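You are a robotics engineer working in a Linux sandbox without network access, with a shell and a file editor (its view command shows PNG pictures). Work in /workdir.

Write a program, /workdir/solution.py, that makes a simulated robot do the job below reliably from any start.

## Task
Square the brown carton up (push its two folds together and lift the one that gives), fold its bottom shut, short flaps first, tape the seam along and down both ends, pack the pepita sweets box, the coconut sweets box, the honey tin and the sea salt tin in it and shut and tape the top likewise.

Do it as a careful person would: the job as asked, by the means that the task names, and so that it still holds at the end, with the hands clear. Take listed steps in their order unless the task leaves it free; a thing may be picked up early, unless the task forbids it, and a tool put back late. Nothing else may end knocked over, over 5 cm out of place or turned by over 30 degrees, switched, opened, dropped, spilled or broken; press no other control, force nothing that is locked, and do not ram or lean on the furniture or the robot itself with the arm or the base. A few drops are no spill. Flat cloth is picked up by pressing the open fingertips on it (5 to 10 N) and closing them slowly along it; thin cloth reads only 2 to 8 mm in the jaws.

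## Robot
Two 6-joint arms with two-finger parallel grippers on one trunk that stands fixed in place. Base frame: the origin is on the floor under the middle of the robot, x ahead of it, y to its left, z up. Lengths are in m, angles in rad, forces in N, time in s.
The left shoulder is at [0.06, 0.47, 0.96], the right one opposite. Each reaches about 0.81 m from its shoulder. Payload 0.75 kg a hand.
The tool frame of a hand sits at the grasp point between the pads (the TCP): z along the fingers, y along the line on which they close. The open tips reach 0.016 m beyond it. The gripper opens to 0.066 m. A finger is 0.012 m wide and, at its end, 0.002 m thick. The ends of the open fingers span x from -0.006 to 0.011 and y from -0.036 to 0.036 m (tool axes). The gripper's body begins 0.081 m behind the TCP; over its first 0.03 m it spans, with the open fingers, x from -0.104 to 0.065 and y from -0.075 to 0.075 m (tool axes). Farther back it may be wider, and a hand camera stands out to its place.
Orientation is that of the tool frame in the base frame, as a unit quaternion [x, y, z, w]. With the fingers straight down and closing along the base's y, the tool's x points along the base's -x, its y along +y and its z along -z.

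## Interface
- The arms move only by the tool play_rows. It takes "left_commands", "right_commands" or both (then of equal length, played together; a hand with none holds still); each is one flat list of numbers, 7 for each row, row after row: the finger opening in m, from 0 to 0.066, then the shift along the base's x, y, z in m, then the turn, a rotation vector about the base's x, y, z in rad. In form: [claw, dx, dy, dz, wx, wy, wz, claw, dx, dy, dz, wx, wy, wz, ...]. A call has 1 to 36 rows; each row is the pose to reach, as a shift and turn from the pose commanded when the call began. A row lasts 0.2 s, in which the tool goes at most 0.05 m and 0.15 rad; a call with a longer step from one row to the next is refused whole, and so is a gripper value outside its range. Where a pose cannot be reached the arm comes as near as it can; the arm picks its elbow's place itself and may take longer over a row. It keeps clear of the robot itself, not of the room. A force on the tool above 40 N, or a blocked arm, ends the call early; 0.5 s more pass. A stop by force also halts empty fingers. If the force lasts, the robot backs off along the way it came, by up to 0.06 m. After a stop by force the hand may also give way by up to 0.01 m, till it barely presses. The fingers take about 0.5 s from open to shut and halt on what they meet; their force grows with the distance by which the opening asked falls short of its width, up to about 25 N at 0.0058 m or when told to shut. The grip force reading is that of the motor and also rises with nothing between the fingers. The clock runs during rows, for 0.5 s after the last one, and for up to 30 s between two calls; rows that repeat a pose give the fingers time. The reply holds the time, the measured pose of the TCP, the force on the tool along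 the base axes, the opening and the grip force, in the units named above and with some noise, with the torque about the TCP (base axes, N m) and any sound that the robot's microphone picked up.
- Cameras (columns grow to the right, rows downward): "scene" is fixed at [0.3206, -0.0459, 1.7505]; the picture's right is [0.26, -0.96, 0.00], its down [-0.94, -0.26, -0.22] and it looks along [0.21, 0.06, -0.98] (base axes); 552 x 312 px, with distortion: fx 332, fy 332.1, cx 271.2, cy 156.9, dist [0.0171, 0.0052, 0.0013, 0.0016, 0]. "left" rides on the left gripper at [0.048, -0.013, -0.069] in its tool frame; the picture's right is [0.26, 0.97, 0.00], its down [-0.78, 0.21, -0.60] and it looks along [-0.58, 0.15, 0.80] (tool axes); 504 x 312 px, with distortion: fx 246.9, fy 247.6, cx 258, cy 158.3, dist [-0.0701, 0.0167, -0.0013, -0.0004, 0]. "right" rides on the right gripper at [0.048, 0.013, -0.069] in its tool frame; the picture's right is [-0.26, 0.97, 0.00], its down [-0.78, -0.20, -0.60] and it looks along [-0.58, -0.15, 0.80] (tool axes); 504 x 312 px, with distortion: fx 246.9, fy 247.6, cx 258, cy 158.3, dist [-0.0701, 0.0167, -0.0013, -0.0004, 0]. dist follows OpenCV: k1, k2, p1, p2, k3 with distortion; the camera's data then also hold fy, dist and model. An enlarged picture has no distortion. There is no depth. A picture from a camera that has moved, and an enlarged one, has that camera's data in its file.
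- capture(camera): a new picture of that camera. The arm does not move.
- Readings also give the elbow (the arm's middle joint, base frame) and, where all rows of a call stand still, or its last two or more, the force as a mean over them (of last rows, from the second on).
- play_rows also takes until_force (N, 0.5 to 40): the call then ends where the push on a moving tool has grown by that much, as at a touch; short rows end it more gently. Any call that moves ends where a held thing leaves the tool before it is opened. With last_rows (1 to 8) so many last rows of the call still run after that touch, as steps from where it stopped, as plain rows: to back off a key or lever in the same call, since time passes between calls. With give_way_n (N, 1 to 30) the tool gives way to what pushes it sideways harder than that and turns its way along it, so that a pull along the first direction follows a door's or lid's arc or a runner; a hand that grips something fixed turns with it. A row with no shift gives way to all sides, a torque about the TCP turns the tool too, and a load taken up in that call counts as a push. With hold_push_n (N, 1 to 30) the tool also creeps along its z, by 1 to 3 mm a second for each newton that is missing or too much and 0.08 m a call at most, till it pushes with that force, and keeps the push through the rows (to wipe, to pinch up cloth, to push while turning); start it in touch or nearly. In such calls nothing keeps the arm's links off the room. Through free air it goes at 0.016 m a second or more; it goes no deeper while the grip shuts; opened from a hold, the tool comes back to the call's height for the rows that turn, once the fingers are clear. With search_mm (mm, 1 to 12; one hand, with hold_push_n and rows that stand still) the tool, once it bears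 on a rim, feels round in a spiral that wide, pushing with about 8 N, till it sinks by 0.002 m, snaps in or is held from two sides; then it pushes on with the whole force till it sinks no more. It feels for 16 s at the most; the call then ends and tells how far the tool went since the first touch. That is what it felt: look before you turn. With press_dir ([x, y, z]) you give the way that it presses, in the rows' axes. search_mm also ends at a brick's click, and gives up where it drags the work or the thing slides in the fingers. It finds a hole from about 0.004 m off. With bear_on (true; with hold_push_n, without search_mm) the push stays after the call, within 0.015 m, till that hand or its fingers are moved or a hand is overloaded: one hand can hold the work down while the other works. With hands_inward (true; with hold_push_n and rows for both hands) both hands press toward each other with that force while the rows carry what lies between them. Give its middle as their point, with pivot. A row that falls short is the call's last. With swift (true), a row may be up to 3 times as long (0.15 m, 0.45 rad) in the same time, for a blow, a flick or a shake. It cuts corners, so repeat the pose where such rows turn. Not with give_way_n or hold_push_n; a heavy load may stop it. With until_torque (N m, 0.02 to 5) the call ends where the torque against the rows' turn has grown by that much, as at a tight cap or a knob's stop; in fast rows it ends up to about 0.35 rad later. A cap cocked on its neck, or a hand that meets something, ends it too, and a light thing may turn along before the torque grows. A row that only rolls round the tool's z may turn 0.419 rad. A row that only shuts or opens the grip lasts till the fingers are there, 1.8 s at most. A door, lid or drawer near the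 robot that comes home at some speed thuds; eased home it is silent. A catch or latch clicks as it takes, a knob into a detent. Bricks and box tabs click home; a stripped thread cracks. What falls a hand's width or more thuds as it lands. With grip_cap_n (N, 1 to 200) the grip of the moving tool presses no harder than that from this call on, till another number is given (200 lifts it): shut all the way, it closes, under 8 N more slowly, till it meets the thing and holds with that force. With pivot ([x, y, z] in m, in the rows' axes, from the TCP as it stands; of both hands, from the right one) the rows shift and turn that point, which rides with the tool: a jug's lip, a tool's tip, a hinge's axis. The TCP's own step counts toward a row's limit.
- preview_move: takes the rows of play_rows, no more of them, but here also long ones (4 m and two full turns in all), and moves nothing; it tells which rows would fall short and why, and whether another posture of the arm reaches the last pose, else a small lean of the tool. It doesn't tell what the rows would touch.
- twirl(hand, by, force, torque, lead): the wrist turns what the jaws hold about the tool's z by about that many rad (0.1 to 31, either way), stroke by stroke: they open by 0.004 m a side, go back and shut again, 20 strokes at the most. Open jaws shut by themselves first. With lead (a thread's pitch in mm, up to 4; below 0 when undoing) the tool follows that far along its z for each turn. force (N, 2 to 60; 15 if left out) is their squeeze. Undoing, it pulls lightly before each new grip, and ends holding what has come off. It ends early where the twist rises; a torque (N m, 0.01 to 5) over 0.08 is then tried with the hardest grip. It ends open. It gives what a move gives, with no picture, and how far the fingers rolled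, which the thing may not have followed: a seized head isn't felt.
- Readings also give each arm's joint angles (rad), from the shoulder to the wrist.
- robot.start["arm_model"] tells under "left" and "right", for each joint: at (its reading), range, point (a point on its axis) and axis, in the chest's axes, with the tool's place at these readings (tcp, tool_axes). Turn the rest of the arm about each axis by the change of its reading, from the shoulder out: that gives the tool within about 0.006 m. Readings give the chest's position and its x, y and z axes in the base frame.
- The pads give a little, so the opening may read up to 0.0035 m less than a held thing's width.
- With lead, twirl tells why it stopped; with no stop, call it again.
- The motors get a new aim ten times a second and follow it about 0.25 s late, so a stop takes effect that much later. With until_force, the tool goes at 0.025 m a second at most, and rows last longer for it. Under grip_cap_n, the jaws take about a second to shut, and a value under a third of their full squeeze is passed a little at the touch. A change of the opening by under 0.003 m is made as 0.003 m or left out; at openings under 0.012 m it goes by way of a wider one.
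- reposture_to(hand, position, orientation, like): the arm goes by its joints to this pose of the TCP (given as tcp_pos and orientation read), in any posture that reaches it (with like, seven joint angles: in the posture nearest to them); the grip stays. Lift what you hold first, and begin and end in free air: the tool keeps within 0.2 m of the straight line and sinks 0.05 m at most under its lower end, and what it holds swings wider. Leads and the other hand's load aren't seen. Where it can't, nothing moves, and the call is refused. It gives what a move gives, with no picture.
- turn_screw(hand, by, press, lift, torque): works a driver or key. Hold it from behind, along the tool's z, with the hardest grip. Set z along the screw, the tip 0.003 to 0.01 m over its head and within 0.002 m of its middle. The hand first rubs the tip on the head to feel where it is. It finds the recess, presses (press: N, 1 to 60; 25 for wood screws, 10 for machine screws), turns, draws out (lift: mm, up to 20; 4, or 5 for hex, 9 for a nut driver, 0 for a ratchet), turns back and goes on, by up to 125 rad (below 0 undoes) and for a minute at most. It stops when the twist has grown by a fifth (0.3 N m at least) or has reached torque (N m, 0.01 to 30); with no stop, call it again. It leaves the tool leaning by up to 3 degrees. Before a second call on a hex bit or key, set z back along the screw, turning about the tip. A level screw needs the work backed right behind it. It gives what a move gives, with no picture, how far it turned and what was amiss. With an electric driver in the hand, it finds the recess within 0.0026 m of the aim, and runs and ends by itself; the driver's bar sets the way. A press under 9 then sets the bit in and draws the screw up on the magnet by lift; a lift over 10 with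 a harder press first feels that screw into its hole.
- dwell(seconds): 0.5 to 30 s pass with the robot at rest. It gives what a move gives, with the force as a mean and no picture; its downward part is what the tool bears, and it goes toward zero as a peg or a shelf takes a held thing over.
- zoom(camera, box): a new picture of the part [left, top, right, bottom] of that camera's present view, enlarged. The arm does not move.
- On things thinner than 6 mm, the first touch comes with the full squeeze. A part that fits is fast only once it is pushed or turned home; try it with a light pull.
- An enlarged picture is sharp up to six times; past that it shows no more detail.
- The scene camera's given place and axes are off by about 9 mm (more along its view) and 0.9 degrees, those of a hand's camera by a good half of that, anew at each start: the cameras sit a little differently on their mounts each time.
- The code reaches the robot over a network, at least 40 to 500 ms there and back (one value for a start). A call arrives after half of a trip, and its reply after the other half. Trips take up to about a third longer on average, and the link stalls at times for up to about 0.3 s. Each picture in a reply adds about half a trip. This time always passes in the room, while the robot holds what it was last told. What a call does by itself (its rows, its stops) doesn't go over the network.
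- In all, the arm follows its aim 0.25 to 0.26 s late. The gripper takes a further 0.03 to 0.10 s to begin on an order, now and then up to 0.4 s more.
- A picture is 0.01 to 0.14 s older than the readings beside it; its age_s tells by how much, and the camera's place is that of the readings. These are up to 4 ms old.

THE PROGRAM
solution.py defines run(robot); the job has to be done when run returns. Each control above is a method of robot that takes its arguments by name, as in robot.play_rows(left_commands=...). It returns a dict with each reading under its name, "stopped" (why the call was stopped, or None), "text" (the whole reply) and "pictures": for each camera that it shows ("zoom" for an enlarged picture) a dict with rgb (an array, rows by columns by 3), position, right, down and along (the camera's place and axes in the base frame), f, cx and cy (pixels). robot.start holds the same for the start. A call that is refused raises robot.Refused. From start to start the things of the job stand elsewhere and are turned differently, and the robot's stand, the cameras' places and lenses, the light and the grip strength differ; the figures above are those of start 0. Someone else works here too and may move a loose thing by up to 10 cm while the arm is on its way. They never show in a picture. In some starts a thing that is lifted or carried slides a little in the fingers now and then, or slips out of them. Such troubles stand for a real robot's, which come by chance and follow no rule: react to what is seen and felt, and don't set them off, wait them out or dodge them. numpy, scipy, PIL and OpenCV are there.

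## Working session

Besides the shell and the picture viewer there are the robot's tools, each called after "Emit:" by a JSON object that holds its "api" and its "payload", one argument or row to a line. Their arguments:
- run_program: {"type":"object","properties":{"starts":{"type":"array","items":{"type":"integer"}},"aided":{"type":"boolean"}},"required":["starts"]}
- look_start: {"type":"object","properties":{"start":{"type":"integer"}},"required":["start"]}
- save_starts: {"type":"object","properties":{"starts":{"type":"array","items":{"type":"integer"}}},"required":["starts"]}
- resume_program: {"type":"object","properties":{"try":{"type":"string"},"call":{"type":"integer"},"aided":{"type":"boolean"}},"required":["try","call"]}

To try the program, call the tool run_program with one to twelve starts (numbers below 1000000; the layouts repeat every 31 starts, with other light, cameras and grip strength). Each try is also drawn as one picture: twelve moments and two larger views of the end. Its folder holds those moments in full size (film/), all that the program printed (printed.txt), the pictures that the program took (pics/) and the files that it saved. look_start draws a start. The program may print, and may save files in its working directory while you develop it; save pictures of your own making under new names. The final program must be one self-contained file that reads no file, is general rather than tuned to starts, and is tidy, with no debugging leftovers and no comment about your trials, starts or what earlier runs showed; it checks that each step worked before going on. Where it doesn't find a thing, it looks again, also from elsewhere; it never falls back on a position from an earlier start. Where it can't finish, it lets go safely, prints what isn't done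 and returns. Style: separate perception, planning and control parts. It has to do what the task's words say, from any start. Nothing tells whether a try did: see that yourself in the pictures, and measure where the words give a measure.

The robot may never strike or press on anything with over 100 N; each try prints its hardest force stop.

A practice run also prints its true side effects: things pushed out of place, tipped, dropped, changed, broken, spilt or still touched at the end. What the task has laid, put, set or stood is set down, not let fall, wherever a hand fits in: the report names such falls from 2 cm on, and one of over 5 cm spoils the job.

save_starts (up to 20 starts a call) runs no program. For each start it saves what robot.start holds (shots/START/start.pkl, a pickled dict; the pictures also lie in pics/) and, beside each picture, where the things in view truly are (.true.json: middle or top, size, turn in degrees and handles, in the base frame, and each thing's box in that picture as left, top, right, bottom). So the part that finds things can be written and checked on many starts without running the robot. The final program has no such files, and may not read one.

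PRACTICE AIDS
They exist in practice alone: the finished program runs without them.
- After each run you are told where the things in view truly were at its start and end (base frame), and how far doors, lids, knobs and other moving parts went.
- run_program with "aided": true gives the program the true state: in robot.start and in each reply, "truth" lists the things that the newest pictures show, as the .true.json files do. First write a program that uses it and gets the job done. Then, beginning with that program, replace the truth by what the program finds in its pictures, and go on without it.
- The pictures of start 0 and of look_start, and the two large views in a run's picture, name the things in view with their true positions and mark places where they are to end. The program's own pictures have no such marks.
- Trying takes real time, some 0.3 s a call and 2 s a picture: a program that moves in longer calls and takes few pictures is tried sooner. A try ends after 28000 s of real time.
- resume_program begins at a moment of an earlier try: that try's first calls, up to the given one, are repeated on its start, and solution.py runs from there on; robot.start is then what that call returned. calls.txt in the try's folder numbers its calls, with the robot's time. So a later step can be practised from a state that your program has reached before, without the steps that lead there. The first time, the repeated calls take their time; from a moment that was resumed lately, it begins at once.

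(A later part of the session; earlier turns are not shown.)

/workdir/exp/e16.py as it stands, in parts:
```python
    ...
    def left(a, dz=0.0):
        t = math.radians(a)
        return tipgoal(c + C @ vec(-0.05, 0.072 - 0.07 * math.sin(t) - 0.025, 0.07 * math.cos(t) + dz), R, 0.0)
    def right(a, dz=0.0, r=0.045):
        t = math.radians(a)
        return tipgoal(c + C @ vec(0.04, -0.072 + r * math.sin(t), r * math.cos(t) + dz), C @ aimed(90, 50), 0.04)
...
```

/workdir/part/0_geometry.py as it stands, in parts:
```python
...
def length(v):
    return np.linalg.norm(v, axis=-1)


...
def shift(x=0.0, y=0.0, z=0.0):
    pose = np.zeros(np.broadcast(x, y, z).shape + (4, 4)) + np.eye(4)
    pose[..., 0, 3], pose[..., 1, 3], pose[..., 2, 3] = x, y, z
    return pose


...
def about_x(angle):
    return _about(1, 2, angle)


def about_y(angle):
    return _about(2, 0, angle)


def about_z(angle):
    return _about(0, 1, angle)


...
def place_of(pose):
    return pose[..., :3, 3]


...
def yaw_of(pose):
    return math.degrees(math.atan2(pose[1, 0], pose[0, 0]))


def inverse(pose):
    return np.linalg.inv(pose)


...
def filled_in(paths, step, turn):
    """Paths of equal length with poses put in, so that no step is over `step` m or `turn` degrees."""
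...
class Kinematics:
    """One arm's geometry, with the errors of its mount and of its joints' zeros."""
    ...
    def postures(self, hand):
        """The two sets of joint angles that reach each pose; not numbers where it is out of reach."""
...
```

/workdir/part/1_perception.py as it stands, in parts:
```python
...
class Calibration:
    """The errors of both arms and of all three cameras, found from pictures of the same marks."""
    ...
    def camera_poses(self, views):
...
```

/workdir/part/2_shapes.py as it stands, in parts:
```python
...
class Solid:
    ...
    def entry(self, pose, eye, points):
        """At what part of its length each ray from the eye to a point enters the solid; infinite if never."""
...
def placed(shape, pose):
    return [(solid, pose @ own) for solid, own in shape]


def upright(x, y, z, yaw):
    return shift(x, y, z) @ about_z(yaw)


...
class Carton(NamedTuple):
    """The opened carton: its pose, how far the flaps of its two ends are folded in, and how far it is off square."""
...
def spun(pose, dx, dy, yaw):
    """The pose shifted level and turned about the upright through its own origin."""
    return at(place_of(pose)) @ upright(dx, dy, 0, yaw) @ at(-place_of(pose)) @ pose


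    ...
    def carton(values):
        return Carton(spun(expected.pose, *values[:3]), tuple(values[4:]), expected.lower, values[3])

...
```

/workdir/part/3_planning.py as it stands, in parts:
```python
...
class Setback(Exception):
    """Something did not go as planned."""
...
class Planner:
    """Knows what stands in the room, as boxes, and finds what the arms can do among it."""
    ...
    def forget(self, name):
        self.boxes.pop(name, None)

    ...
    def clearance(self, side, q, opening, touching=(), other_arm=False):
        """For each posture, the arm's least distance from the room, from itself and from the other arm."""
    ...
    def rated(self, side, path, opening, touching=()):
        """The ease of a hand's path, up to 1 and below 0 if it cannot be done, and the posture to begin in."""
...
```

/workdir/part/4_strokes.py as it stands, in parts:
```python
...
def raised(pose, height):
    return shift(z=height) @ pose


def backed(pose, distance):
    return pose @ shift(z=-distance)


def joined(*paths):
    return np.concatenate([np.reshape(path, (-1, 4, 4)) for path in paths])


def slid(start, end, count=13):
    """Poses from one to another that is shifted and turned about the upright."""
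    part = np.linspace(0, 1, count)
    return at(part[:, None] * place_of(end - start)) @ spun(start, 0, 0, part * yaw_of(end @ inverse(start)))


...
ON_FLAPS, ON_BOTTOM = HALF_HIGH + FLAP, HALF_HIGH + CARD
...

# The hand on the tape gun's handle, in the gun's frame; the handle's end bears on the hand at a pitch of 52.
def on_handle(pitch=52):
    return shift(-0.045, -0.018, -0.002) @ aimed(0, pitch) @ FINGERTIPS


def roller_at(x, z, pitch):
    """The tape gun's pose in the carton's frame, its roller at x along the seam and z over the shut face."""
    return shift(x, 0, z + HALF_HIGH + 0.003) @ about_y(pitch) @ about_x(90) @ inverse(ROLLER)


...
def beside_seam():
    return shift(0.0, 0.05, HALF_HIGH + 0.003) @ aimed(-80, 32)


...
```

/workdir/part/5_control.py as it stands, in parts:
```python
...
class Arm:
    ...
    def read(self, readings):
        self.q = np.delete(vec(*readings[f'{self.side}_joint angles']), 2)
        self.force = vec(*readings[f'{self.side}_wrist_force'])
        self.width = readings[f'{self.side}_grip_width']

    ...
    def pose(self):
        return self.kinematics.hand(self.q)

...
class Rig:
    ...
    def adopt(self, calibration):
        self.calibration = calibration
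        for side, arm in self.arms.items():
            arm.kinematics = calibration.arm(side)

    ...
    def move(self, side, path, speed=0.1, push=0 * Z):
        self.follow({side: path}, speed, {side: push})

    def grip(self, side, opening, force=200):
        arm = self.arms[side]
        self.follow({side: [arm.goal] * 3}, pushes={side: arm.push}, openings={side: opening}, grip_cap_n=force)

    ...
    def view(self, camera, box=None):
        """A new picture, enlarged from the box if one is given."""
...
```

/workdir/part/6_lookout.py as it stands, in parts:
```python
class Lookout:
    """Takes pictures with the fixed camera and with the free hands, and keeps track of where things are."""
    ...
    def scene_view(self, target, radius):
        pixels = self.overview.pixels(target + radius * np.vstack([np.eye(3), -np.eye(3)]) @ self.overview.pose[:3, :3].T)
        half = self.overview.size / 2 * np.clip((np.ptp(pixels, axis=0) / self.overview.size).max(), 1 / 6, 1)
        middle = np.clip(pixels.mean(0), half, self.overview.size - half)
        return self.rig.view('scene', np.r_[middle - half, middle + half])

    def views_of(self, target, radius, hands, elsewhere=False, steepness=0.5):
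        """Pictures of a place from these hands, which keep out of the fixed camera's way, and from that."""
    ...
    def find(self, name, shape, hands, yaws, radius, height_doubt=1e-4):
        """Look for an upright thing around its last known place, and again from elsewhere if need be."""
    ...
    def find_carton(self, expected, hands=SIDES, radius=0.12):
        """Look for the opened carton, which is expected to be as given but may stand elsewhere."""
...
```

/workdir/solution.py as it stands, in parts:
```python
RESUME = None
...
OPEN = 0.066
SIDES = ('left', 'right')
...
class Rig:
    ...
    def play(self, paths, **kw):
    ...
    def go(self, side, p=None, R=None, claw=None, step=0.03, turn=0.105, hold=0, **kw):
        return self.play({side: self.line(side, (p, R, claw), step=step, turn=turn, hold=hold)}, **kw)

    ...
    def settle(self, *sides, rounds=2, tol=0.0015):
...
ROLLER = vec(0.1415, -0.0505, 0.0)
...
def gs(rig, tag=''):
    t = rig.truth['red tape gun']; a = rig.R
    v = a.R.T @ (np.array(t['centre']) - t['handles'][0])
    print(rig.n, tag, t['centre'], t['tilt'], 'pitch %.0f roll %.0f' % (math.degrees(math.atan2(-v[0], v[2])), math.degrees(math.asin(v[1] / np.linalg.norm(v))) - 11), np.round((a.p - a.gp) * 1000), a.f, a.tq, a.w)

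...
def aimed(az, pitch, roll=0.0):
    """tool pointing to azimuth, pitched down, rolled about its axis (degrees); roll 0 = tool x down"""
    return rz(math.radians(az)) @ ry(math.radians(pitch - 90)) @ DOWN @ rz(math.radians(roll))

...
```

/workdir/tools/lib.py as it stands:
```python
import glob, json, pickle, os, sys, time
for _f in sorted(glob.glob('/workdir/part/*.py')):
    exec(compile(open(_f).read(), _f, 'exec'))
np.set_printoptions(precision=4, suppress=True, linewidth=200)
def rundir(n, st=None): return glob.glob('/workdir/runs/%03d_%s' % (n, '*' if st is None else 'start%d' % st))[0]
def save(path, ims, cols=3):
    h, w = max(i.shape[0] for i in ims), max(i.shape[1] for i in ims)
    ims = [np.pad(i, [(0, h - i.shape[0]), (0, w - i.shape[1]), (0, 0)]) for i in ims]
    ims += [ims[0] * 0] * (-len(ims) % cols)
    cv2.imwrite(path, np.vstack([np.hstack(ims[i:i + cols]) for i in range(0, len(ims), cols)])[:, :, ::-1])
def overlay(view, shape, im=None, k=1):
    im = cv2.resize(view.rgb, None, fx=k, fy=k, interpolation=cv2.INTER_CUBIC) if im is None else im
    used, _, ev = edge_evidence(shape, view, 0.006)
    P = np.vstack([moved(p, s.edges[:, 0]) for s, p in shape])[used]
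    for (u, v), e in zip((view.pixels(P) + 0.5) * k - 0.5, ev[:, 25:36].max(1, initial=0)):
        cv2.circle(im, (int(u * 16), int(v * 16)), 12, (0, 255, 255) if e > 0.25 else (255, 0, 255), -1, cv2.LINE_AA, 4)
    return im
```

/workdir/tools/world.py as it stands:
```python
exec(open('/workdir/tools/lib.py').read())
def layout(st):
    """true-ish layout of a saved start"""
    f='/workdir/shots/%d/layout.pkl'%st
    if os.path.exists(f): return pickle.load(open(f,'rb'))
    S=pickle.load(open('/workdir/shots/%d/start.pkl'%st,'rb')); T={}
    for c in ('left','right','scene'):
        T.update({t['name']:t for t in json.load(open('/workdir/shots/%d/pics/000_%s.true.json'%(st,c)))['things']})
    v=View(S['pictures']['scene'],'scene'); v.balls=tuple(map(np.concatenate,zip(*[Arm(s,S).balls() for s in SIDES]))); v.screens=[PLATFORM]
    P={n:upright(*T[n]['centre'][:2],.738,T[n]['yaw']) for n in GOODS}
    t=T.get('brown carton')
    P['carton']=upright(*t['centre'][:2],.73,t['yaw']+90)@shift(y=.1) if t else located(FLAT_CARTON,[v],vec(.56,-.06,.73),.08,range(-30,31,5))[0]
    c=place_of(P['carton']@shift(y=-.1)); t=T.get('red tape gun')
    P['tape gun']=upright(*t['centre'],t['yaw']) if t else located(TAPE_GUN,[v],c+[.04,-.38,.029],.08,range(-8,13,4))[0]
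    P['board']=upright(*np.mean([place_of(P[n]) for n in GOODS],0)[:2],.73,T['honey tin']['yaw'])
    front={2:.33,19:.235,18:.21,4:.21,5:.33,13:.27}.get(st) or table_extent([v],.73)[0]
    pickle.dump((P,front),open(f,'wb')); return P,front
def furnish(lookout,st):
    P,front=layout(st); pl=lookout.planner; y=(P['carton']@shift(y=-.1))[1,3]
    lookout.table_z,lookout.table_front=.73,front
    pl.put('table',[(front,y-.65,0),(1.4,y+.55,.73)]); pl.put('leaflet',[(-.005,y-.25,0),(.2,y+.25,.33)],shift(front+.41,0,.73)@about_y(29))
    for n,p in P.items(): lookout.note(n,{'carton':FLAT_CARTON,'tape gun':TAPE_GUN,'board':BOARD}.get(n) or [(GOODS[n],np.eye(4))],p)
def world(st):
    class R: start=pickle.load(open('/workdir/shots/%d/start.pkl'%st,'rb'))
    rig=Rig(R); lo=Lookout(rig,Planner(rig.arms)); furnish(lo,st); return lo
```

```bash
cd /workdir && cat >> tools/world.py <<'EOF'
def why(pl,s,path,opening=.02,touching=('carton',)):
    """digit = ease; r reach, s singular, 4/6 -> f/t, c collision, e elbow"""
    e=pl.rated(s,path,opening,touching)[0]
    if e>0: return str(min(9,int(e*10)))
    path=joined(path); out=[]
    for q in pl.arms[s].kinematics.postures(filled_in([joined(path[0],path)],.02,6)[0]):
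        if not np.isfinite(q).all() or q[:,2].min()<.38: return '.'
        sl=np.r_[np.minimum(q-JOINT_LOW,JOINT_HIGH-q).min(0)-.03-(abs(np.diff(q,axis=0)).max(0)>3),abs(q[:,4]).min()-STRAIGHT_WRIST,pl.clearance(s,q,opening,touching).min()]
        out.append((sl.min(),'wSefbtsc'[sl.argmin()]))
    return max(out)[1]
EOF
cat > /tmp/t.py <<'EOF'
exec(open('/workdir/tools/world.py').read())
tp=np.array([(.13,-.06,80),(.115,0,80),(.1,.012,76),(.03,.012,65),(-.1,.012,45),(-.115,0,38),(-.115,-.06,38),(-.115,-.065,65)])
S={'g%d/%d'%(g,r):roller_at(*tp.T)@on_handle(g)@about_z(r) for g,r in ((52,0),(75,0),(90,0),(100,0),(40,180),(65,180),(80,180),(90,180),(105,180))}
lo=world(4)
for n in list(lo.planner.boxes):
    if n not in('table','platform'): lo.planner.forget(n)
print('y: 0 .. -0.32 step .04');print(' '*9+''.join(n.ljust(11) for n in S))
for az in (10,0,-15,-30,-60,-75,-90):
    for x in np.arange(.34,.56,.06):
        print('%3d %.2f '%(az,x)+'  '.join(''.join(why(lo.planner,'right',upright(x,y,.73+ON_FLAPS,az)@p) for y in np.arange(0,-.33,-.04)) for p in S.values()))
EOF
python3 /tmp/t.py
```

```text
y: 0 .. -0.32 step .04
         g52/0      g75/0      g90/0      g100/0     g40/180    g65/180    g80/180    g90/180    g105/180   
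 10 0.34 tftfftfbb  133eeeeeb  994eeeeeb  9962eeeec  .556520wt  ssssttebb  983eeeebb  994eeeebb  99830ebbb
 10 0.40 .fttfseee  9962eeeec  799520e0c  38985333c  ..0s00eeb  .342eeeeb  9962eeebb  79841eebb  27852bbbb
 10 0.46 ....01ee1  ...753346  ...588788  ...257884  ......0ee  ....31011  ...86442b  ...5873bb  ...01bbbb
 10 0.52 .........  .........  .........  .........  .........  .........  .........  .........  .........
  0 0.34 ftftttftt  fttfftftb  1232eeeee  9993eeeee  99999952c  sssstteet  9983eeeeb  9972eeeeb  9994eeeeb
  0 0.40 fftffftfb  tff20eeee  99951eeee  999840eee  .465663ee  sssssseee  99940eeee  99951eeeb  9999520bb
  0 0.46 ..ttftsee  .99841eee  389974323  .58998666  ....0ssse  .s1341eee  0999520e0  389974221  .379741bb
  0 0.52 .........  .....3666  .....3554  .....S121  .........  .......22  .....5776  .....4553  ......0bb
-15 0.34 fftffffft  tfttttfft  fttttttff  ttttffeee  999999998  sssssssse  456652eet  999950eee  999950eee
-15 0.40 tttfffttt  ftttfffft  ftttf0eee  013572eee  999999995  ssssssttt  467883eee  999971eee  999983eee
-15 0.46 tffftfftf  ftfftt1ee  f025852ee  799997410  ..9997664  sssssssss  5799951ee  9999951ee  999999531
-15 0.52 ...tftfff  fttf28631  689999865  269999998  .....210s  .sssss141  489999642  699999864  058999963
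-30 0.34 tfffffttf  fffftttfs  ffffffftt  ttttttfft  999999999  ssssssss2  0223321ss  9999972ee  9999961ee
-30 0.40 tttttttff  tttttfftf  ttttttttt  ttfftttfe  999999999  sssssssss  01345552e  99999950e  99999950e
-30 0.46 ffftffftt  ttttftttt  fttttttfe  ttttf0440  699999999  0ssssssst  s13567850  99999983e  999999951
-30 0.52 ttttttttt  ttttttttf  ftftff385  ff0258997  ...999997  0ssssssss  s13578995  999999995  999999999
-60 0.34 ...742ttf  .773sffts  59972ffff  89741tfff  ....99999  ..51sss12  .99620sss  599998666  999997642
-60 0.40 ...42tftf  .52ssfftt  5972tffft  8741tfttt  ....89999  ..0ssssss  .75321100  499999999  899999998
-60 0.46 ...4ftttf  .0ssftfft  373tttttf  641tffttt  ....19999  ..sssssss  .32111223  299999999  699999999
-60 0.52 ....tfftf  ..sfftftf  .3tfftfft  21ttttttt  .....9999  ...ssssss  .sss01224  .89999999  399999999
-75 0.34 .....996t  ...8994sf  ..79741tf  .299620tf  ......999  ....992ss  ...9975ss  ..6974100  .499520ee
-75 0.40 .....853f  ...795sff  ..69993tf  .099951tf  ......999  ....83sss  ...99830s  ..5999888  .29999777
-75 0.46 .....13ff  ...162sft  ..29950ff  ..69730ft  .......99  ....30sss  ...785311  ..2999999  .S7999999
-75 0.52 ......3ft  ....2ssff  ...783tff  ..2852tft  .......89  .....ssss  ....53211  ...799999  ..3999999
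-90 0.34 .......99  .....9632  ....951ee  ...673eee  ........8  ......987  ....48420  ....951ee  ..S772eee
-90 0.40 .......99  .....9993  ....79642  ...398521  ........9  ......991  .....9975  ....79643  ...598421
-90 0.46 ........6  .....1982  ....39995  ....79973  .........  ......260  .....7995  ....39999  ...089999
-90 0.52 ........5  ......751  .....6994  ....29962  .........  .......3s  ......984  .....6999  ....39999
```

```bash
cd /workdir && cat > part/7_job.py <<'EOF'
# ======================================================================================================
# The job
# ======================================================================================================

class Job:
    def __init__(self, robot):
        self.rig = Rig(robot)
        self.planner = Planner(self.rig.arms)
        self.lookout = Lookout(self.rig, self.planner)
        self.left, self.right = self.rig.arms.values()
        self.carton = self.gun_grip = None
        self.done = 0

    def ease(self, side, path, opening=0.03, touching=('carton',)):
        return self.planner.rated(side, path, opening, touching)[0]

    def approach(self, side, path, opening, touching=('carton',)):
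        """Bring a hand to the start of a path, in a posture from which it can follow all of it."""
        ease, q = self.planner.rated(side, path, opening, touching)
        if ease < -0.3:
            raise Setback(f'the {side} hand has no room or reach')
        self.rig.arms[side].opening = opening
        self.lookout.go(side, q)

    def grasp(self, side, path, opening, touching, width, force=200, clear=0.06):
        """Close a hand on a thing of about this width at the start of the path along which it is to go."""
        self.approach(side, joined(backed(path[0], clear), path), opening, touching)
        self.rig.move(side, backed(path[0], 0.6 * clear))
        self.rig.settle(side)
        self.rig.move(side, path[0], 0.06)
        self.rig.grip(side, 0, force)
        if abs(self.rig.arms[side].width + 0.002 - width) > 0.005:
            raise Setback(f'the {side} hand has missed the {touching[0]}')


def run(robot):
    Job(robot).run()
EOF
python3 - <<'EOF'
s=open('/workdir/part/4_strokes.py').read()
a,b=s.index("# The hand on the tape gun's handle"),s.index('def roller_at')
s=s[:a]+'''# The hand on the tape gun's handle, in the gun's frame: turned so that the wrist can follow the whole seam.
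ON_HANDLE = shift(-0.045, -0.018, -0.018) @ aimed(180, 90)


def hoisting(gun):
    """The lying tape gun's poses as it is rolled upright on its roller's end, so that it cannot droop."""
    roll = np.linspace(0, 90, 16)
    turns = about_y(roll / 3) @ about_x(roll)
    foot = ROLLER @ shift(z=-GUN_HALF_THICK)
    lift = ROLLER_RADIUS * length(turns[:, :2, 2]) + np.interp(roll, (66, 90), (0, 0.04))
    return gun @ foot @ shift(z=lift) @ turns @ inverse(foot)


'''+s[b:]
open('/workdir/part/4_strokes.py','w').write(s)
EOF
cat > tools/dev.py <<'EOF'


# ---------------------------------------------------------------- development only
import base64, io, pickle, sys, time, traceback, zlib
np.set_printoptions(precision=3, suppress=True, linewidth=200)
DEV = dict(n=0, log=[], truth={}, marks={}, t=0)


class _P(pickle.Pickler):
    def persistent_id(self, o):
        if isinstance(o, Spy): return 'robot'
        if isinstance(o, type) and globals().get(o.__name__) is o and o.__module__ == Rig.__module__: return o.__name__
        if isinstance(o, np.ndarray) and o.size > 100000: return 'none'


class _U(pickle.Unpickler):
    def persistent_load(self, k): return DEV['robot'] if k == 'robot' else None if k == 'none' else globals()[k]


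def freeze(o):
    b = io.BytesIO(); _P(b).dump(o); return zlib.compress(b.getvalue())


def thaw(b): return _U(io.BytesIO(zlib.decompress(b))).load()


def where():
    return '>'.join('%s:%d' % (f.name, f.lineno) if f.lineno > JOB_LINE else f.name for f in traceback.extract_stack() if f.filename == Rig.play.__code__.co_filename and f.lineno < DEV_LINE and f.name not in ('run', 'call', 'play', 'follow', '<listcomp>'))


class Spy:
    def __init__(s, robot):
        s.r, s.start, s.Refused = robot, robot.start, robot.Refused
        s.note('start', {}, robot.start)

    def note(s, name, kw, r):
        for t in r.get('truth', []): DEV['truth'][t['name'].replace('brown carton ', '')] = t
        e = {k: v for k, v in r.items() if k not in ('pictures', 'text', 'arm_model')}
        DEV['t'] = r.get('t', DEV['t'])
        e.update(n=DEV['n'], name=name, where=where())
        if 'job' in DEV: e['arms'] = {k: (a.goal, a.pose, a.push, a.opening) for k, a in DEV['job'].rig.arms.items() if 'left_tcp_pos' not in r or a.read(r) is None}
        DEV['log'].append(e)

    def __getattr__(s, name):
        def f(**kw):
            DEV['n'] += 1
            try: r = getattr(s.r, name)(**kw)
            except s.Refused as e:
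                print(DEV['n'], 'REFUSED', name, str(e)[:200], where()); raise
            s.note(name, kw, r)
            return r
        return f


def mark(tag):
    DEV['marks'][DEV['n']] = freeze((DEV['job'], DEV['truth'])); DEV['log'][-1].setdefault('tags', []).append(tag)


def angles(T):
    return ' '.join(''.join(w[0] for w in n.replace('brown carton ', '').replace('back', 'K').split()).upper() + '=%d' % round(t['now']) for n, t in sorted(T.items()) if 'now' in t and abs(t['now']) > 1 and 'back wall' not in n and 'right wall' not in n)


def state(tag=''):
    T = {t['name']: t for t in DEV['log'][-1].get('truth', [])}; j = DEV['job']
    print(DEV['n'], tag, angles(T), *[(a.force.round(0).astype(int), (place_of(a.pose - a.goal) * 1e3).round().astype(int))[k] for a in (j.left, j.right) for k in (0, 1)])


_view = Rig.view
def _logged_view(self, *a):
    v = _view(self, *a); DEV['log'][-1]['view'] = v; return v
Rig.view = _logged_view
_init = Setback.__init__
def _told(self, *a):
    _init(self, *a); print(DEV['n'], 'SETBACK', str(self)[:160], where())
Setback.__init__ = _told


def run(robot):
    DEV['n'] = RESUME[0] if RESUME else 0
    robot = DEV['robot'] = Spy(robot)
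    if RESUME and RESUME[1]:
        job, DEV['truth'] = thaw(base64.b64decode(RESUME[1]))
    else:
        if 'scene' not in robot.start['pictures']:
            robot.start = {**robot.start, 'pictures': robot.capture(camera='scene')['pictures']}
        job = Job(robot)
    DEV['job'] = job
    try:
        main(job) if 'main' in globals() else job.run()
    except Exception:
        print(''.join(traceback.format_exc().splitlines(True)[-7:]))
    finally:
        mark('end')
        for e in DEV['log']:
            if 'view' in e: e['view']._colours = {}
        open('log.bin', 'wb').write(freeze((DEV['log'], DEV['marks'])))
        print('calls', DEV['n'], 't', DEV['t'])
EOF
cat > tools/mk <<'EOF'
#!/usr/bin/env python3
"""mk final | mk [exp.py] [run[/start]:call]  -> solution.py"""
import sys, base64, py_compile
exec(open('/workdir/tools/lib.py').read()); os.chdir('/workdir')
src = ''.join(open(f).read() for f in sorted(glob.glob('part/*.py')))
if 'final' not in sys.argv:
    res = None
    for a in sys.argv[1:]:
        if ':' in a:
            r, n = a.split(':'); r = tuple(map(int, r.split('/')))
            res = int(n), base64.b64encode(load(*r)[1][int(n)]) if r[0] > 46 else None
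    src += 'RESUME = %r\nJOB_LINE, DEV_LINE = %d, %d\n' % (res, src[:src.index('class Job')].count('\n'), src.count('\n'))
    src += ''.join(open(f).read() for f in ['tools/dev.py'] + [a for a in sys.argv[1:] if a.endswith('.py')])
open('solution.py', 'w').write(src); py_compile.compile('solution.py', doraise=True)
EOF
cat >> tools/lib.py <<'EOF'
import io, zlib
class _U(pickle.Unpickler):
    def persistent_load(self, k): return globals().get(k)
def thaw(b): return _U(io.BytesIO(zlib.decompress(b))).load()
def load(n, st=None): return thaw(open(rundir(n, st) + '/log.bin', 'rb').read())
def views(n, st=None, lo=0, hi=9999):
    """{call: View}"""
    out = {}; es = [e for e in load(n, st)[0] if 'view' in e]
    fs = sorted(glob.glob(rundir(n, st) + '/pics/*.png'), key=lambda f: int(os.path.basename(f).split('_')[0]))[-len(es):]
    for e, f in zip(es, fs):
        if lo <= e['n'] <= hi:
            v = out[e['n']] = e['view']; v.rgb = cv2.imread(f)[:, :, ::-1].copy(); v.smooth = cv2.GaussianBlur(v.rgb.astype(np.float32) / 255, (0, 0), 0.7); v.entry = e
    return out
EOF
cat > exp/f1.py <<'EOF'

def gun_state(job, tag):
    t = DEV['truth']['red tape gun']; R = job.right.pose[:3, :3]
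    v = R.T @ (np.array(t['centre']) - t['handles'][0])
    print(DEV['n'], tag, t['centre'], 'droop %.0f twist %.0f' % (math.degrees(math.atan2(v[2], v[0])), math.degrees(math.asin(-v[1] / length(v))) - 11), job.right.force, job.right.width, job.rig.sounds[-30:]); job.rig.sounds = ''

def main(job):
    rig, lo, pl = job.rig, job.lookout, job.planner
    rig.adopt(Calibration(np.array(CAL))); lo.overview.pose = rig.calibration.camera_poses([lo.overview])[0]
    lo.table_z, lo.table_front = .727, .325
    pl.put('table', [(.325, -.7, 0), (1.4, .5, .727)]); pl.put('leaflet', [(-.005, -.32, 0), (.2, .18, .33)], shift(.74, 0, .73) @ about_y(29))
    c = Carton(upright(.407, -.088, .727 + ON_FLAPS, 2), (90,) * 4); lo.note('carton', c.shape, c.pose)
    lo.note('tape gun', TAPE_GUN, upright(.563, -.465, .756, 6))
    job.carton = c = lo.find_carton(c, ['right'], .04); print(place_of(c.pose), yaw_of(c.pose), np.round(c.upper), c.skew)
    g = lo.find('tape gun', TAPE_GUN, ['right'], range(-60, 40, 10), .18); print(place_of(g), yaw_of(g))
    h = g @ ON_HANDLE @ about_z(180); h2 = spun(h, -.04, -.03, -32)
    job.grasp('right', slid(h, h2), .05, ['tape gun'], .023)
    rig.move('right', slid(h, h2)); rig.grip('right', .05); rig.move('right', raised(h2, .07))
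    lo.note('tape gun', TAPE_GUN, h2 @ inverse(h) @ g)
    g = lo.find('tape gun', TAPE_GUN, ['right'], range(-60, 40, 10), .18); print(place_of(g), yaw_of(g))
    up = hoisting(g); way = joined(raised(up[-1], .05), c.pose @ shift(y=-.16) @ roller_at(.15, -.05, 70), c.pose @ roller_at(.14, -.06, 80))
    print(job.ease('right', joined(up, way) @ ON_HANDLE, .02, ['tape gun', 'carton']))
    job.grasp('right', joined(up, way) @ ON_HANDLE, .05, ['tape gun'], .023); gun_state(job, 'grasp')
    for k in range(0, 16, 4):
        rig.move('right', up[k:k + 4] @ ON_HANDLE); gun_state(job, k)
        job.right.load = [(6, .25 + .02 * k, place_of(inverse(ON_HANDLE) @ shift(.02)))]
    rig.move('right', way @ ON_HANDLE); gun_state(job, 'there')
    rig.view('right'); lo.scene_view(place_of(way[-1]), .2); mark('ready'); print('mark', DEV['n'])
    def to(*gs, push):
        rig.move('right', c.pose @ roller_at(*np.array(gs).T) @ ON_HANDLE, .04, c.pose[:3, :3] @ push); gun_state(job, gs[-1])
    to((.1, -.06, 80), push=(-5, 0, 0))
    to((.1, -.005, 80), push=(-5, 0, 0))
    to((.08, .004, 76), push=(0, 0, -7))
    to((.03, .004, 65), push=(0, 0, -7))
    rig.view('right'); lo.scene_view(place_of(c.pose), .2)
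EOF
python3 -c "
import pickle;print('CAL =',[round(float(v),5) for v in pickle.load(open('/tmp/cal3.pkl','rb'))[0]])" >> exp/f1.py
cat > tools/dry <<'EOF'
#!/usr/bin/env python3
"""dry START... -- run solution.py on a kinematic mock; perception returns what is expected"""
import sys, os, signal, glob, json, pickle
signal.alarm(560)
G = dict(__name__='sol', glob=glob, json=json, os=os); exec(compile(open('/workdir/solution.py').read(), 'solution.py', 'exec'), G)
exec(open('/workdir/tools/world.py').read().split('\n', 1)[1], G); exec(open('/workdir/tools/mock.py').read(), G)
os.makedirs('/tmp/dry', exist_ok=True); os.chdir('/tmp/dry')
for st in sys.argv[1:]:
    print('--', st, end=' '); G['DEV'].update(log=[], marks={}); G['DEV'].pop('job', 0); G['run'](G['Mock'](int(st)))
EOF
cat > tools/mock.py <<'EOF'
class Mock:
    class Refused(Exception): pass
    def __init__(s, st):
        s.st = st; s.start = pickle.load(open('/workdir/shots/%d/start.pkl' % st, 'rb')); s.r = dict(s.start, stopped=None, heard='rip snap'); s.t = 0
        s.r['truth'] = json.load(open('/workdir/shots/3/pics/000_scene.true.json'))['things']; s.held = {k: 0 for k in SIDES}
    def out(s):
        for k, a in DEV['job'].rig.arms.items():
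            s.r[k + '_joint angles'] = np.insert(a.goal_q, 2, 0)
            if a.opening > s.held[k]: s.held[k] = 0
            s.r[k + '_grip_width'] = max(a.opening, s.held[k])
        return dict(s.r, t=round(s.t))
    def play_rows(s, **kw):
        for k in SIDES:
            if k + '_commands' in kw:
                rows = np.reshape(kw[k + '_commands'], (-1, 7)); assert np.isfinite(rows).all() and 0 <= rows[0, 0] <= OPEN
                f = sys._getframe()
                while f and f.f_code.co_name != 'grasp': f = f.f_back
                if f and rows[0, 0] == 0: s.held[k] = f.f_locals['width'] - .002
        s.t += .7 + .2 * len(rows); return s.out()
    def reposture_to(s, **kw): s.t += 2.5; return s.out()
    def dwell(s, seconds): s.t += seconds; return s.out()
    def capture(s, camera): s.t += 1; return dict(pictures=s.start['pictures'])
    def zoom(s, camera, box): s.t += 1; return dict(pictures=dict(zoom=s.start['pictures'][camera]))
def calibrated(views): return Calibration(), None, 0
Lookout.take_stock = lambda self, *a: furnish(self, self.rig.robot.r.st)
def located(shape, views, around, *a, **k): return sys._getframe(1).f_locals['last'], 1
def measured_carton(expected, *a): return expected, 1
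EOF
tools/mk exp/f1.py 36:183 && tools/dry 3 | cut -c1-200 | grep -v droop
```

```text
-- 3 [ 0.407 -0.088  0.848] 2.0 [90 90 90 90] 0.0
[ 0.563 -0.465  0.756] 6.000000000000001
[ 0.528 -0.521  0.756] -26.0
-9.0
203 SETBACK the right hand has no room or reach grasp:1263>approach:1257
    ~~~~~~~~~^^^^^^^^^^^^^^^^^^^^^^^^^^^^^^^^^^^^^^^^^^^^^^^^^^^^^^^^^^^^^^^
  File "solution.py", line 1263, in grasp
    self.approach(side, joined(backed(path[0], clear), path), opening, touching)
    ~~~~~~~~~~~~~^^^^^^^^^^^^^^^^^^^^^^^^^^^^^^^^^^^^^^^^^^^^^^^^^^^^^^^^^^^^^^^
  File "solution.py", line 1257, in approach
    raise Setback(f'the {side} hand has no room or reach')
sol.Setback: the right hand has no room or reach

calls 203 t 32
```

```bash
cd /workdir && wc -l part/*.py | tr '\n' ' '; cat > /tmp/t.py <<'EOF'
exec(open('/workdir/tools/world.py').read())
np.set_printoptions(precision=2); K=Kinematics('right'); print()
Q=[K.postures(hoisting(upright(x,y,.759,a))[::3]@ON_HANDLE)[0][:,2:] for x,y,a in ((.528,-.521,-26),(.45,-.55,-50),(.45,-.55,0),(.45,-.55,30))]
for i in range(6): print(*['|'+' '.join('%5.2f'%v for v in q[i]) for q in Q])
EOF
python3 /tmp/t.py
```

```text
  191 part/0_geometry.py   222 part/1_perception.py   269 part/2_shapes.py   139 part/3_planning.py   119 part/4_strokes.py   177 part/5_control.py   119 part/6_lookout.py    37 part/7_job.py  1273 total 
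| 1.80  0.00  0.75 -2.80 | 2.10  0.00  0.59 -2.43 | 2.08 -0.00  0.61  2.86 | 1.99 -0.00  0.65  2.30
| 1.77  0.42  0.91  3.05 | 2.18  0.57  0.63 -3.09 | 1.87  0.29  1.01  2.54 | 1.67  0.12  1.18  2.18
| 1.70  0.70  1.16  2.82 | 2.21  0.94  0.85  2.75 | 1.63  0.43  1.41  2.47 | 1.30  0.20  1.67  2.21
| 1.62  0.92  1.40  2.73 | 2.20  1.15  1.12  2.53 | 1.41  0.59  1.75  2.52 | 0.88  0.34  2.13  2.34
| 1.59  1.13  1.60  2.74 | 2.21  1.31  1.38  2.44 | 1.25  0.80  2.01  2.67 |  nan   nan   nan   nan
| 1.63  1.37  1.74  2.80 | 2.25  1.48  1.60  2.44 | 1.22  1.07  2.16  2.89 |  nan   nan   nan   nan
```

```bash
cd /workdir && sed -i 's|turns = about_y(roll / 3) @ about_x(roll)|turns = about_x(roll) @ about_z(-roll * 7 / 9)|; s|np.interp(roll, (66, 90), (0, 0.04))|np.interp(roll, (60, 90), (0, 0.04))|' part/4_strokes.py && python3 /tmp/t.py && tools/mk exp/f1.py 36:183 && tools/dry 3 | cut -c1-200 | grep -v droop
```

```text
| 1.80  0.00  0.75 -2.80 | 2.10  0.00  0.59 -2.43 | 2.08 -0.00  0.61  2.86 | 1.99 -0.00  0.65  2.30
| 1.78  0.45  0.76 -2.95 | 2.13  0.55  0.50 -2.74 | 1.99  0.40  0.85  2.76 | 1.86  0.24  1.02  2.37
| 1.71  0.80  0.94 -3.01 | 2.14  1.06  0.64 -3.04 | 1.82  0.62  1.18  2.87 | 1.63  0.38  1.43  2.59
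| 1.57  1.05  1.20 -2.92 | 2.10  1.32  0.93 -3.09 | 1.55  0.79  1.55  3.11 | 1.26  0.55  1.88  2.92
| 1.34  1.25  1.51 -2.68 | 1.99  1.42  1.28 -2.95 | 1.14  1.02  1.93 -2.77 | 0.50  0.98  2.38 -2.68
| 0.95  1.49  1.77 -2.29 | 1.80  1.52  1.62 -2.71 |  nan   nan   nan   nan |  nan   nan   nan   nan
-- 3 [ 0.407 -0.088  0.848] 2.0 [90 90 90 90] 0.0
[ 0.563 -0.465  0.756] 6.000000000000001
[ 0.528 -0.521  0.756] -26.0
0.1904399159483542
mark 214
calls 220 t 72
```

```bash
cd /workdir && sed -i 's|about_z(-roll \* 7 / 9)|about_z(-np.interp(roll, (0, 40, 90), (0, 45, 70)))|' part/4_strokes.py && tools/mk exp/f1.py 36:183 && tools/dry 3 | cut -c1-200 | grep -v droop
```

```text
-- 3 [ 0.407 -0.088  0.848] 2.0 [90 90 90 90] 0.0
[ 0.563 -0.465  0.756] 6.000000000000001
[ 0.528 -0.521  0.756] -26.0
0.8392623865365599
mark 214
calls 220 t 72
```

Emit:
{"api": "resume_program", "payload": {
  "try": "036_start3",
  "call": 183,
  "aided": true
}}

```text
start 3: the program ran to its end; ended at 349 s after 42 calls; force stops 0; side effects: pc gun is still touched; pc carton back bottom is still touched; picture: runs/047_start3/film.png
truly, at the start (base frame, m): brown carton middle [0.478, -0.071, 0.732], turned -83.0 degrees; pepita sweets box middle [0.519, 0.236, 0.753], turned 77.0 degrees; brown carton inside top [0.434, -0.077, 0.803], turned -83.0 degrees; coconut sweets box middle [0.63, 0.325, 0.758], turned 85.0 degrees; honey tin middle [0.614, 0.221, 0.759], turned 81.0 degrees; sea salt tin middle [0.535, 0.339, 0.759], turned 81.0 degrees; brown carton front bottom flap middle [0.392, -0.082, 0.732], turned to 0.0 degrees (shut 90.0, open 0.0); brown carton back bottom flap middle [0.409, -0.221, 0.741], turned to 0.0 degrees (shut 90.0, open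 0.0); brown carton left bottom flap middle [0.392, -0.052, 0.738], turned to 0.0 degrees (shut 90.0, open 0.0); brown carton back wall middle [0.495, -0.21, 0.741], turned to 178.0 degrees (shut 90.0, open 0.0); brown carton left wall middle [0.474, -0.041, 0.738], turned to 2.0 degrees (shut 90.0, open 0.0); brown carton left top flap middle [0.556, -0.031, 0.738], turned to 0.0 degrees (shut 90.0, open 0.0); brown carton front top flap middle [0.564, -0.061, 0.732], turned to 0.0 degrees (shut 90.0, open 0.0); brown carton back top flap middle [0.581, -0.2, 0.741], turned to 0.0 degrees (shut 90.0, open 0.0); parts board middle [0.574, 0.278, 0.734], turned 81.0 degrees; red tape gun middle [0.572, -0.459, 0.759], turned 6.0 degrees
truly, at the end (base frame, m): brown carton middle [0.409, -0.16, 0.851], turned 1.0 degrees; pepita sweets box middle [0.519, 0.236, 0.753], turned 77.0 degrees; coconut sweets box middle [0.63, 0.325, 0.758], turned 85.0 degrees; honey tin middle [0.614, 0.221, 0.759], turned 81.0 degrees; sea salt tin middle [0.535, 0.339, 0.759], turned 81.0 degrees; brown carton left bottom flap middle [0.344, -0.089, 0.898], turned to 90.2 degrees (shut 90.0, open 0.0); brown carton front bottom flap middle [0.409, -0.124, 0.903], turned to 89.0 degrees (shut 90.0, open 0.0); brown carton back bottom flap middle [0.411, -0.052, 0.902], turned to 90.3 degrees (shut 90.0, open 0.0); red tape gun middle [0.438, -0.083, 1.06], turned 1.0 degrees; brown carton left wall middle [0.308, -0.089, 0.851], turned to 88.5 degrees (shut 90.0, open 0.0); brown carton right bottom flap middle [0.476, -0.086, 0.898], turned to 90.0 degrees (shut 90.0, open 0.0); brown carton back wall middle [0.411, -0.016, 0.851], turned to 91.5 degrees (shut 90.0, open 0.0); brown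 carton right wall middle [0.512, -0.087, 0.851], turned to 88.5 degrees (shut 90.0, open 0.0); brown carton back top flap middle [0.411, -0.014, 0.765], turned to -3.1 degrees (shut 90.0, open 0.0)
truly, parts that move: brown carton front bottom flap turns from 90 (shut) to 0 (open) degrees: 0 at the start, -2.7 to 90.3 on the way, 89 at the end; brown carton back bottom flap turns from 90 (shut) to 0 (open) degrees: 0 at the start, -1.6 to 90.3 on the way, 90.3 at the end; brown carton left bottom flap turns from 90 (shut) to 0 (open) degrees: 0 at the start, 0 to 143.8 on the way, 90.2 at the end; brown carton back wall turns from 90 (shut) to 0 (open) degrees: 178 at the start, 45 to 178 on the way, 91.5 at the end; brown carton left wall turns from 90 (shut) to 0 (open) degrees: 2 at the start, 2 to 135 on the way, 88.5 at the end; brown carton left top flap turns from 90 (shut) to 0 (open) degrees: 0 at the start, 0 to 0 on the way, 0 at the end; brown carton front top flap turns from 90 (shut) to 0 (open) degrees: 0 at the start, -0.1 to 4.4 on the way, 4.4 at the end; brown carton back top flap turns from 90 (shut) to 0 (open) degrees: 0 at the start, -3.8 to 1.5 on the way, -3.1 at the end
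[ 0.408 -0.086  0.848] 1.5370314057559251 [89. 88. 90. 86.] 1.5755161820840267
[ 0.562 -0.464  0.756] 6.535193373150657
[ 0.531 -0.52   0.756] -24.42554247484529
0.6922191817309501
212 grasp [0.54, -0.516, 0.759] droop 0 twist -0 [-1.1 -0.2  2.6] 0.0216 
213 0 [0.574, -0.498, 0.788] droop -0 twist -0 [ 0.6  0.1 -3.7] 0.0216 
214 4 [0.623, -0.521, 0.847] droop -0 twist -1 [-2.6  1.4 -3.7] 0.0216 
215 8 [0.631, -0.577, 0.891] droop 0 twist -1 [-3.1  1.5 -4. ] 0.0216 
216 12 [0.634, -0.647, 0.93] droop 0 twist -0 [-2.9  3.1 -2.9] 0.0216 
217 there [0.576, -0.073, 0.99] droop 0 twist -0 [-3.9 -1.  -3.4] 0.0216 
mark 219
220 (0.1, -0.06, 80) [0.545, -0.078, 0.987] droop 0 twist 2 [ 9.9  0.1 -5.1] 0.0219 
221 (0.1, -0.005, 80) [0.542, -0.078, 1.04] droop 1 twist 3 [ 6.1  0.4 -5.9] 0.0221 rip
222 (0.08, 0.004, 76) [0.525, -0.091, 1.043] droop 1 twist 5 [ 9.1  1.6 -5.2] 0.0227 
223 (0.03, 0.004, 65) [0.438, -0.083, 1.06] droop 0 twist 11 [2.8 1.7 1.8] 0.0243 rip
calls 225 t 348.6
```

```bash
cd /workdir && cut -c1-125 runs/042_start3/printed.txt | head -14; cat > /tmp/t.py <<'EOF'
exec(open('/workdir/tools/lib.py').read())
V=views(47); log,marks=load(47); job=thaw(marks[219])[0]; print(list(V))
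ims=[overlay(v,job.lookout.shapes['carton']) for v in list(V.values())[:2]]
ims+=[overlay(v,placed(TAPE_GUN,v.entry['arms']['right'][1]@inverse(ON_HANDLE))) for v in list(V.values())[-4:]]
save('/tmp/a.png',ims)
for e in log[-9:]:
    g,p=e['arms']['right'][:2]; print(e['n'],*[(place_of(inverse(job.carton.pose)@h@inverse(ON_HANDLE)@ROLLER)*1e3).round() for h in (g,p)],e.get('right_ft_torque'),e.get('right_grip_force'))
EOF
python3 /tmp/t.py
```

```text
197  roller [117. -12. -57.] aim [ 92. -15. -65.] pitch 77 axis [-0.   -0.07] [ 9.8  1.8 -3.7] [-2.3  1.4 13.2] [0.412, -0.08
198  roller [111. -10.   4.] aim [ 92. -15.  -5.] pitch 77 axis [ 0.01 -0.06] [ 2.8 -0.4 -3. ] [-0.2  1.8 13. ] [0.412, -0.08
199  roller [33. -6. 15.] aim [ 30. -15.  -5.] pitch 64 axis [ 0.   -0.03] [1.3 0.9 0.8] [-1.9  1.4 14. ] [0.412, -0.085, 0.8
202  roller [-87.  -8.  14.] aim [-95. -15.  -5.] pitch 20 axis [ 0.01 -0.  ] [ 0.6 -0.2  2.9] [ 0.9 -2.1 -0.9] [0.412, -0.08
206  roller [-120.  -15.  -30.] aim [-110.  -15.  -20.] pitch 27 axis [-0.03  0.01] [ 0.   0.2 -3.7] [-5.4  3.4 17.1] [0.413,
207  roller [-109.  -14.  -35.] aim [-92. -15. -20.] pitch 28 axis [-0.02  0.02] [-4.9 -0.1 -4.6] [-2.6  2.1 16.4] [0.416, -0
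208  roller [-110.  -16.  -71.] aim [-92. -15. -55.] pitch 29 axis [-0.02  0.02] [-5.5  1.1 -1.4] [-2.1  1.1 16.4] [0.417, -0
209  roller [-110.  -18.  -66.] aim [-95. -15. -55.] pitch 44 axis [-0.02  0.02] [-1.4  1.1 -5. ] [-3.4  2.1 16.7] [0.417, -0
210  roller [-111.  -19.  -60.] aim [-95. -15. -55.] pitch 53 axis [-0.03  0.04] [-2.7  1.4 -5.1] [-3.5  1.6 17.3] [0.417, -0
211  roller [-125.  -14.  -58.] aim [-95. -15. -55.] pitch 65 axis [-0.    0.04] [-8.  -2.   0.8] [-3.6  1.3 16.5] [0.417, -0
212  roller [-126.   -3.  -45.] aim [-95. -15. -55.] pitch 74 axis [0.01 0.01] [-9.2 -1.3  2.2] [-2.3  0.3 16.1] [0.418, -0.0
213  roller [-128.   -3.  -45.] aim [-95. -15. -65.] pitch 75 axis [-0.01  0.03] [-8.1 -0.2  8.3] [-1.  -0.3 16.8] [0.418, -0
214  roller [-133.   -5.  -50.] aim [-95. -15. -75.] pitch 76 axis [-0.01  0.05] [-11.2   0.4  12. ] [-1.7  0.8 16.4] [0.418,
215  roller [-169.  -19.  -71.] aim [-150.  -15.  -75.] pitch 65 axis [-0.04  0.05] [-0.1  2.3 -4. ] [-3.2  2.2 17.4] [0.418,
[188, 189, 192, 193, 206, 207, 218, 219, 224, 225]
217 [140.  -0.  -6.] [138.   5.  -7.] [-0.05, 0.11, 0.02] 32.8
218 [140.  -0.  -6.] [138.   5.  -7.] None None
219 [140.  -0.  -6.] [138.   5.  -7.] None None
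220 [100.   0.  -6.] [109.  -0. -11.] [0.04, -0.76, -0.16] 33.1
221 [100.   0.  49.] [104.  -2.  42.] [0.15, -0.85, -0.02] 32.5
222 [80.  0. 57.] [ 95. -16.  43.] [0.15, -0.87, 0.0] 33.0
223 [30. -0. 57.] [34. -2. 56.] [0.03, -0.32, 0.07] 32.8
224 [30. -0. 57.] [34. -2. 56.] None None
225 [30. -0. 57.] [34. -2. 56.] None None
```

View /tmp/a.png

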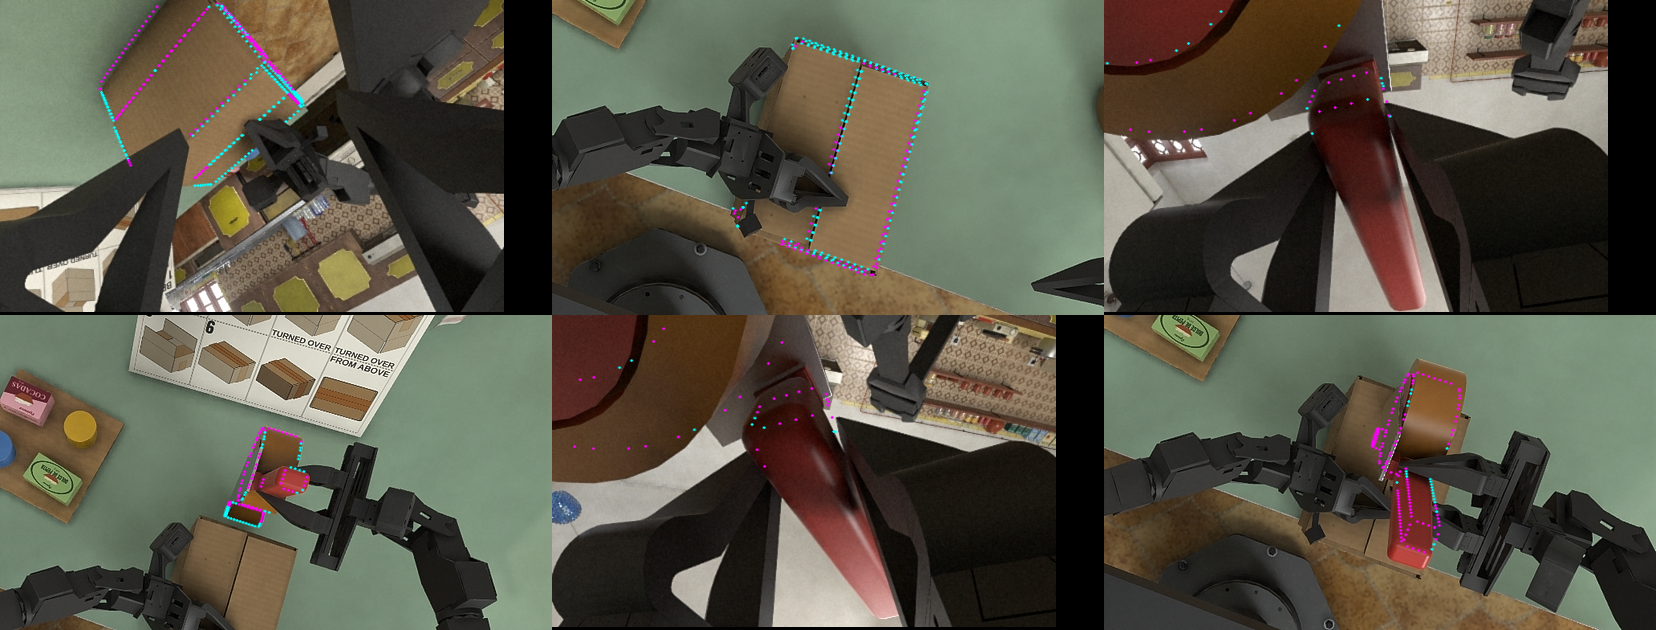

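```bash
cd /workdir && sed -n '1,6p' exp/f1.py > exp/f2.py && cat >> exp/f2.py <<'EOF'
def main(job):
    rig, lo, pl, c = job.rig, job.lookout, job.planner, job.carton
    def to(*gs, push):
        rig.move('right', c.pose @ roller_at(*np.array(gs).T) @ ON_HANDLE, .04, c.pose[:3, :3] @ push)
        print((place_of(inverse(c.pose) @ job.right.pose @ inverse(ON_HANDLE) @ ROLLER) * 1e3 - [0, 0, 53.5]).round(), DEV['log'][-1]['right_ft_torque'][1], end=' '); gun_state(job, gs[-1])
    to((.112, -.06, 80), push=(-4, 0, 0))
    to((.112, .004, 80), push=(-4, 0, 2))
    to((.108, .014, 78), (.09, .016, 72), push=(-2, 0, 0))
    to((.08, .01, 68), push=(-2, 0, -6))
    to((.03, .008, 60), push=(-2, 0, -7))
    p = job.left.goal
    rig.move('left', joined(raised(p, .05), shift(0, .09, .05) @ p))
    to((-.04, .008, 48), (-.1, .008, 36), push=(-2, 0, -6))
    job.approach('left', c.pose @ joined(raised(beside_seam(), .03), beside_seam()), 0)
    rig.move('left', c.pose @ beside_seam(), .05, -12 * Z); state()
    to((-.115, .005, 36), (-.118, -.01, 36), push=(0, 0, -2))
    to((-.112, -.015, 36), push=(4, 0, -2))
    to((-.112, -.06, 36), push=(4, 0, -2))
    for a in (48, 56, 64, 72):
        to((-.115, -.062, a), push=(4, 0, -2))
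        if 'snap' in str(DEV['log'][-1].get('heard')): break
    to((-.15, -.06, 55), (-.15, .03, 50), push=(0, 0, 0))
    rig.move('left', raised(job.left.goal, .05)); rig.move('right', shift(.08, -.2, .03) @ job.right.goal)
    lo.views_of(place_of(c.pose @ shift(-.1)), .12, ['left'], steepness=0)
EOF
tools/mk exp/f2.py 47:219 && tools/dry 3 | cut -c1-200 | grep -v droop
```

```text
225 SETBACK the right hand cannot reach move>postures_along
    ~~~~~~~~~~~^^^^^^^^^^^^^^^^^^^^^^^^^^^^^^^^^^^
  File "solution.py", line 1049, in follow
    postures = {side: self.arms[side].postures_along(path)
                      ~~~~~~~~~~~~~~~~~~~~~~~~~~~~~~^^^^^^
  File "solution.py", line 985, in postures_along
    raise Setback(f'the {self.side} hand cannot reach')
sol.Setback: the right hand cannot reach

calls 225 t 12
```

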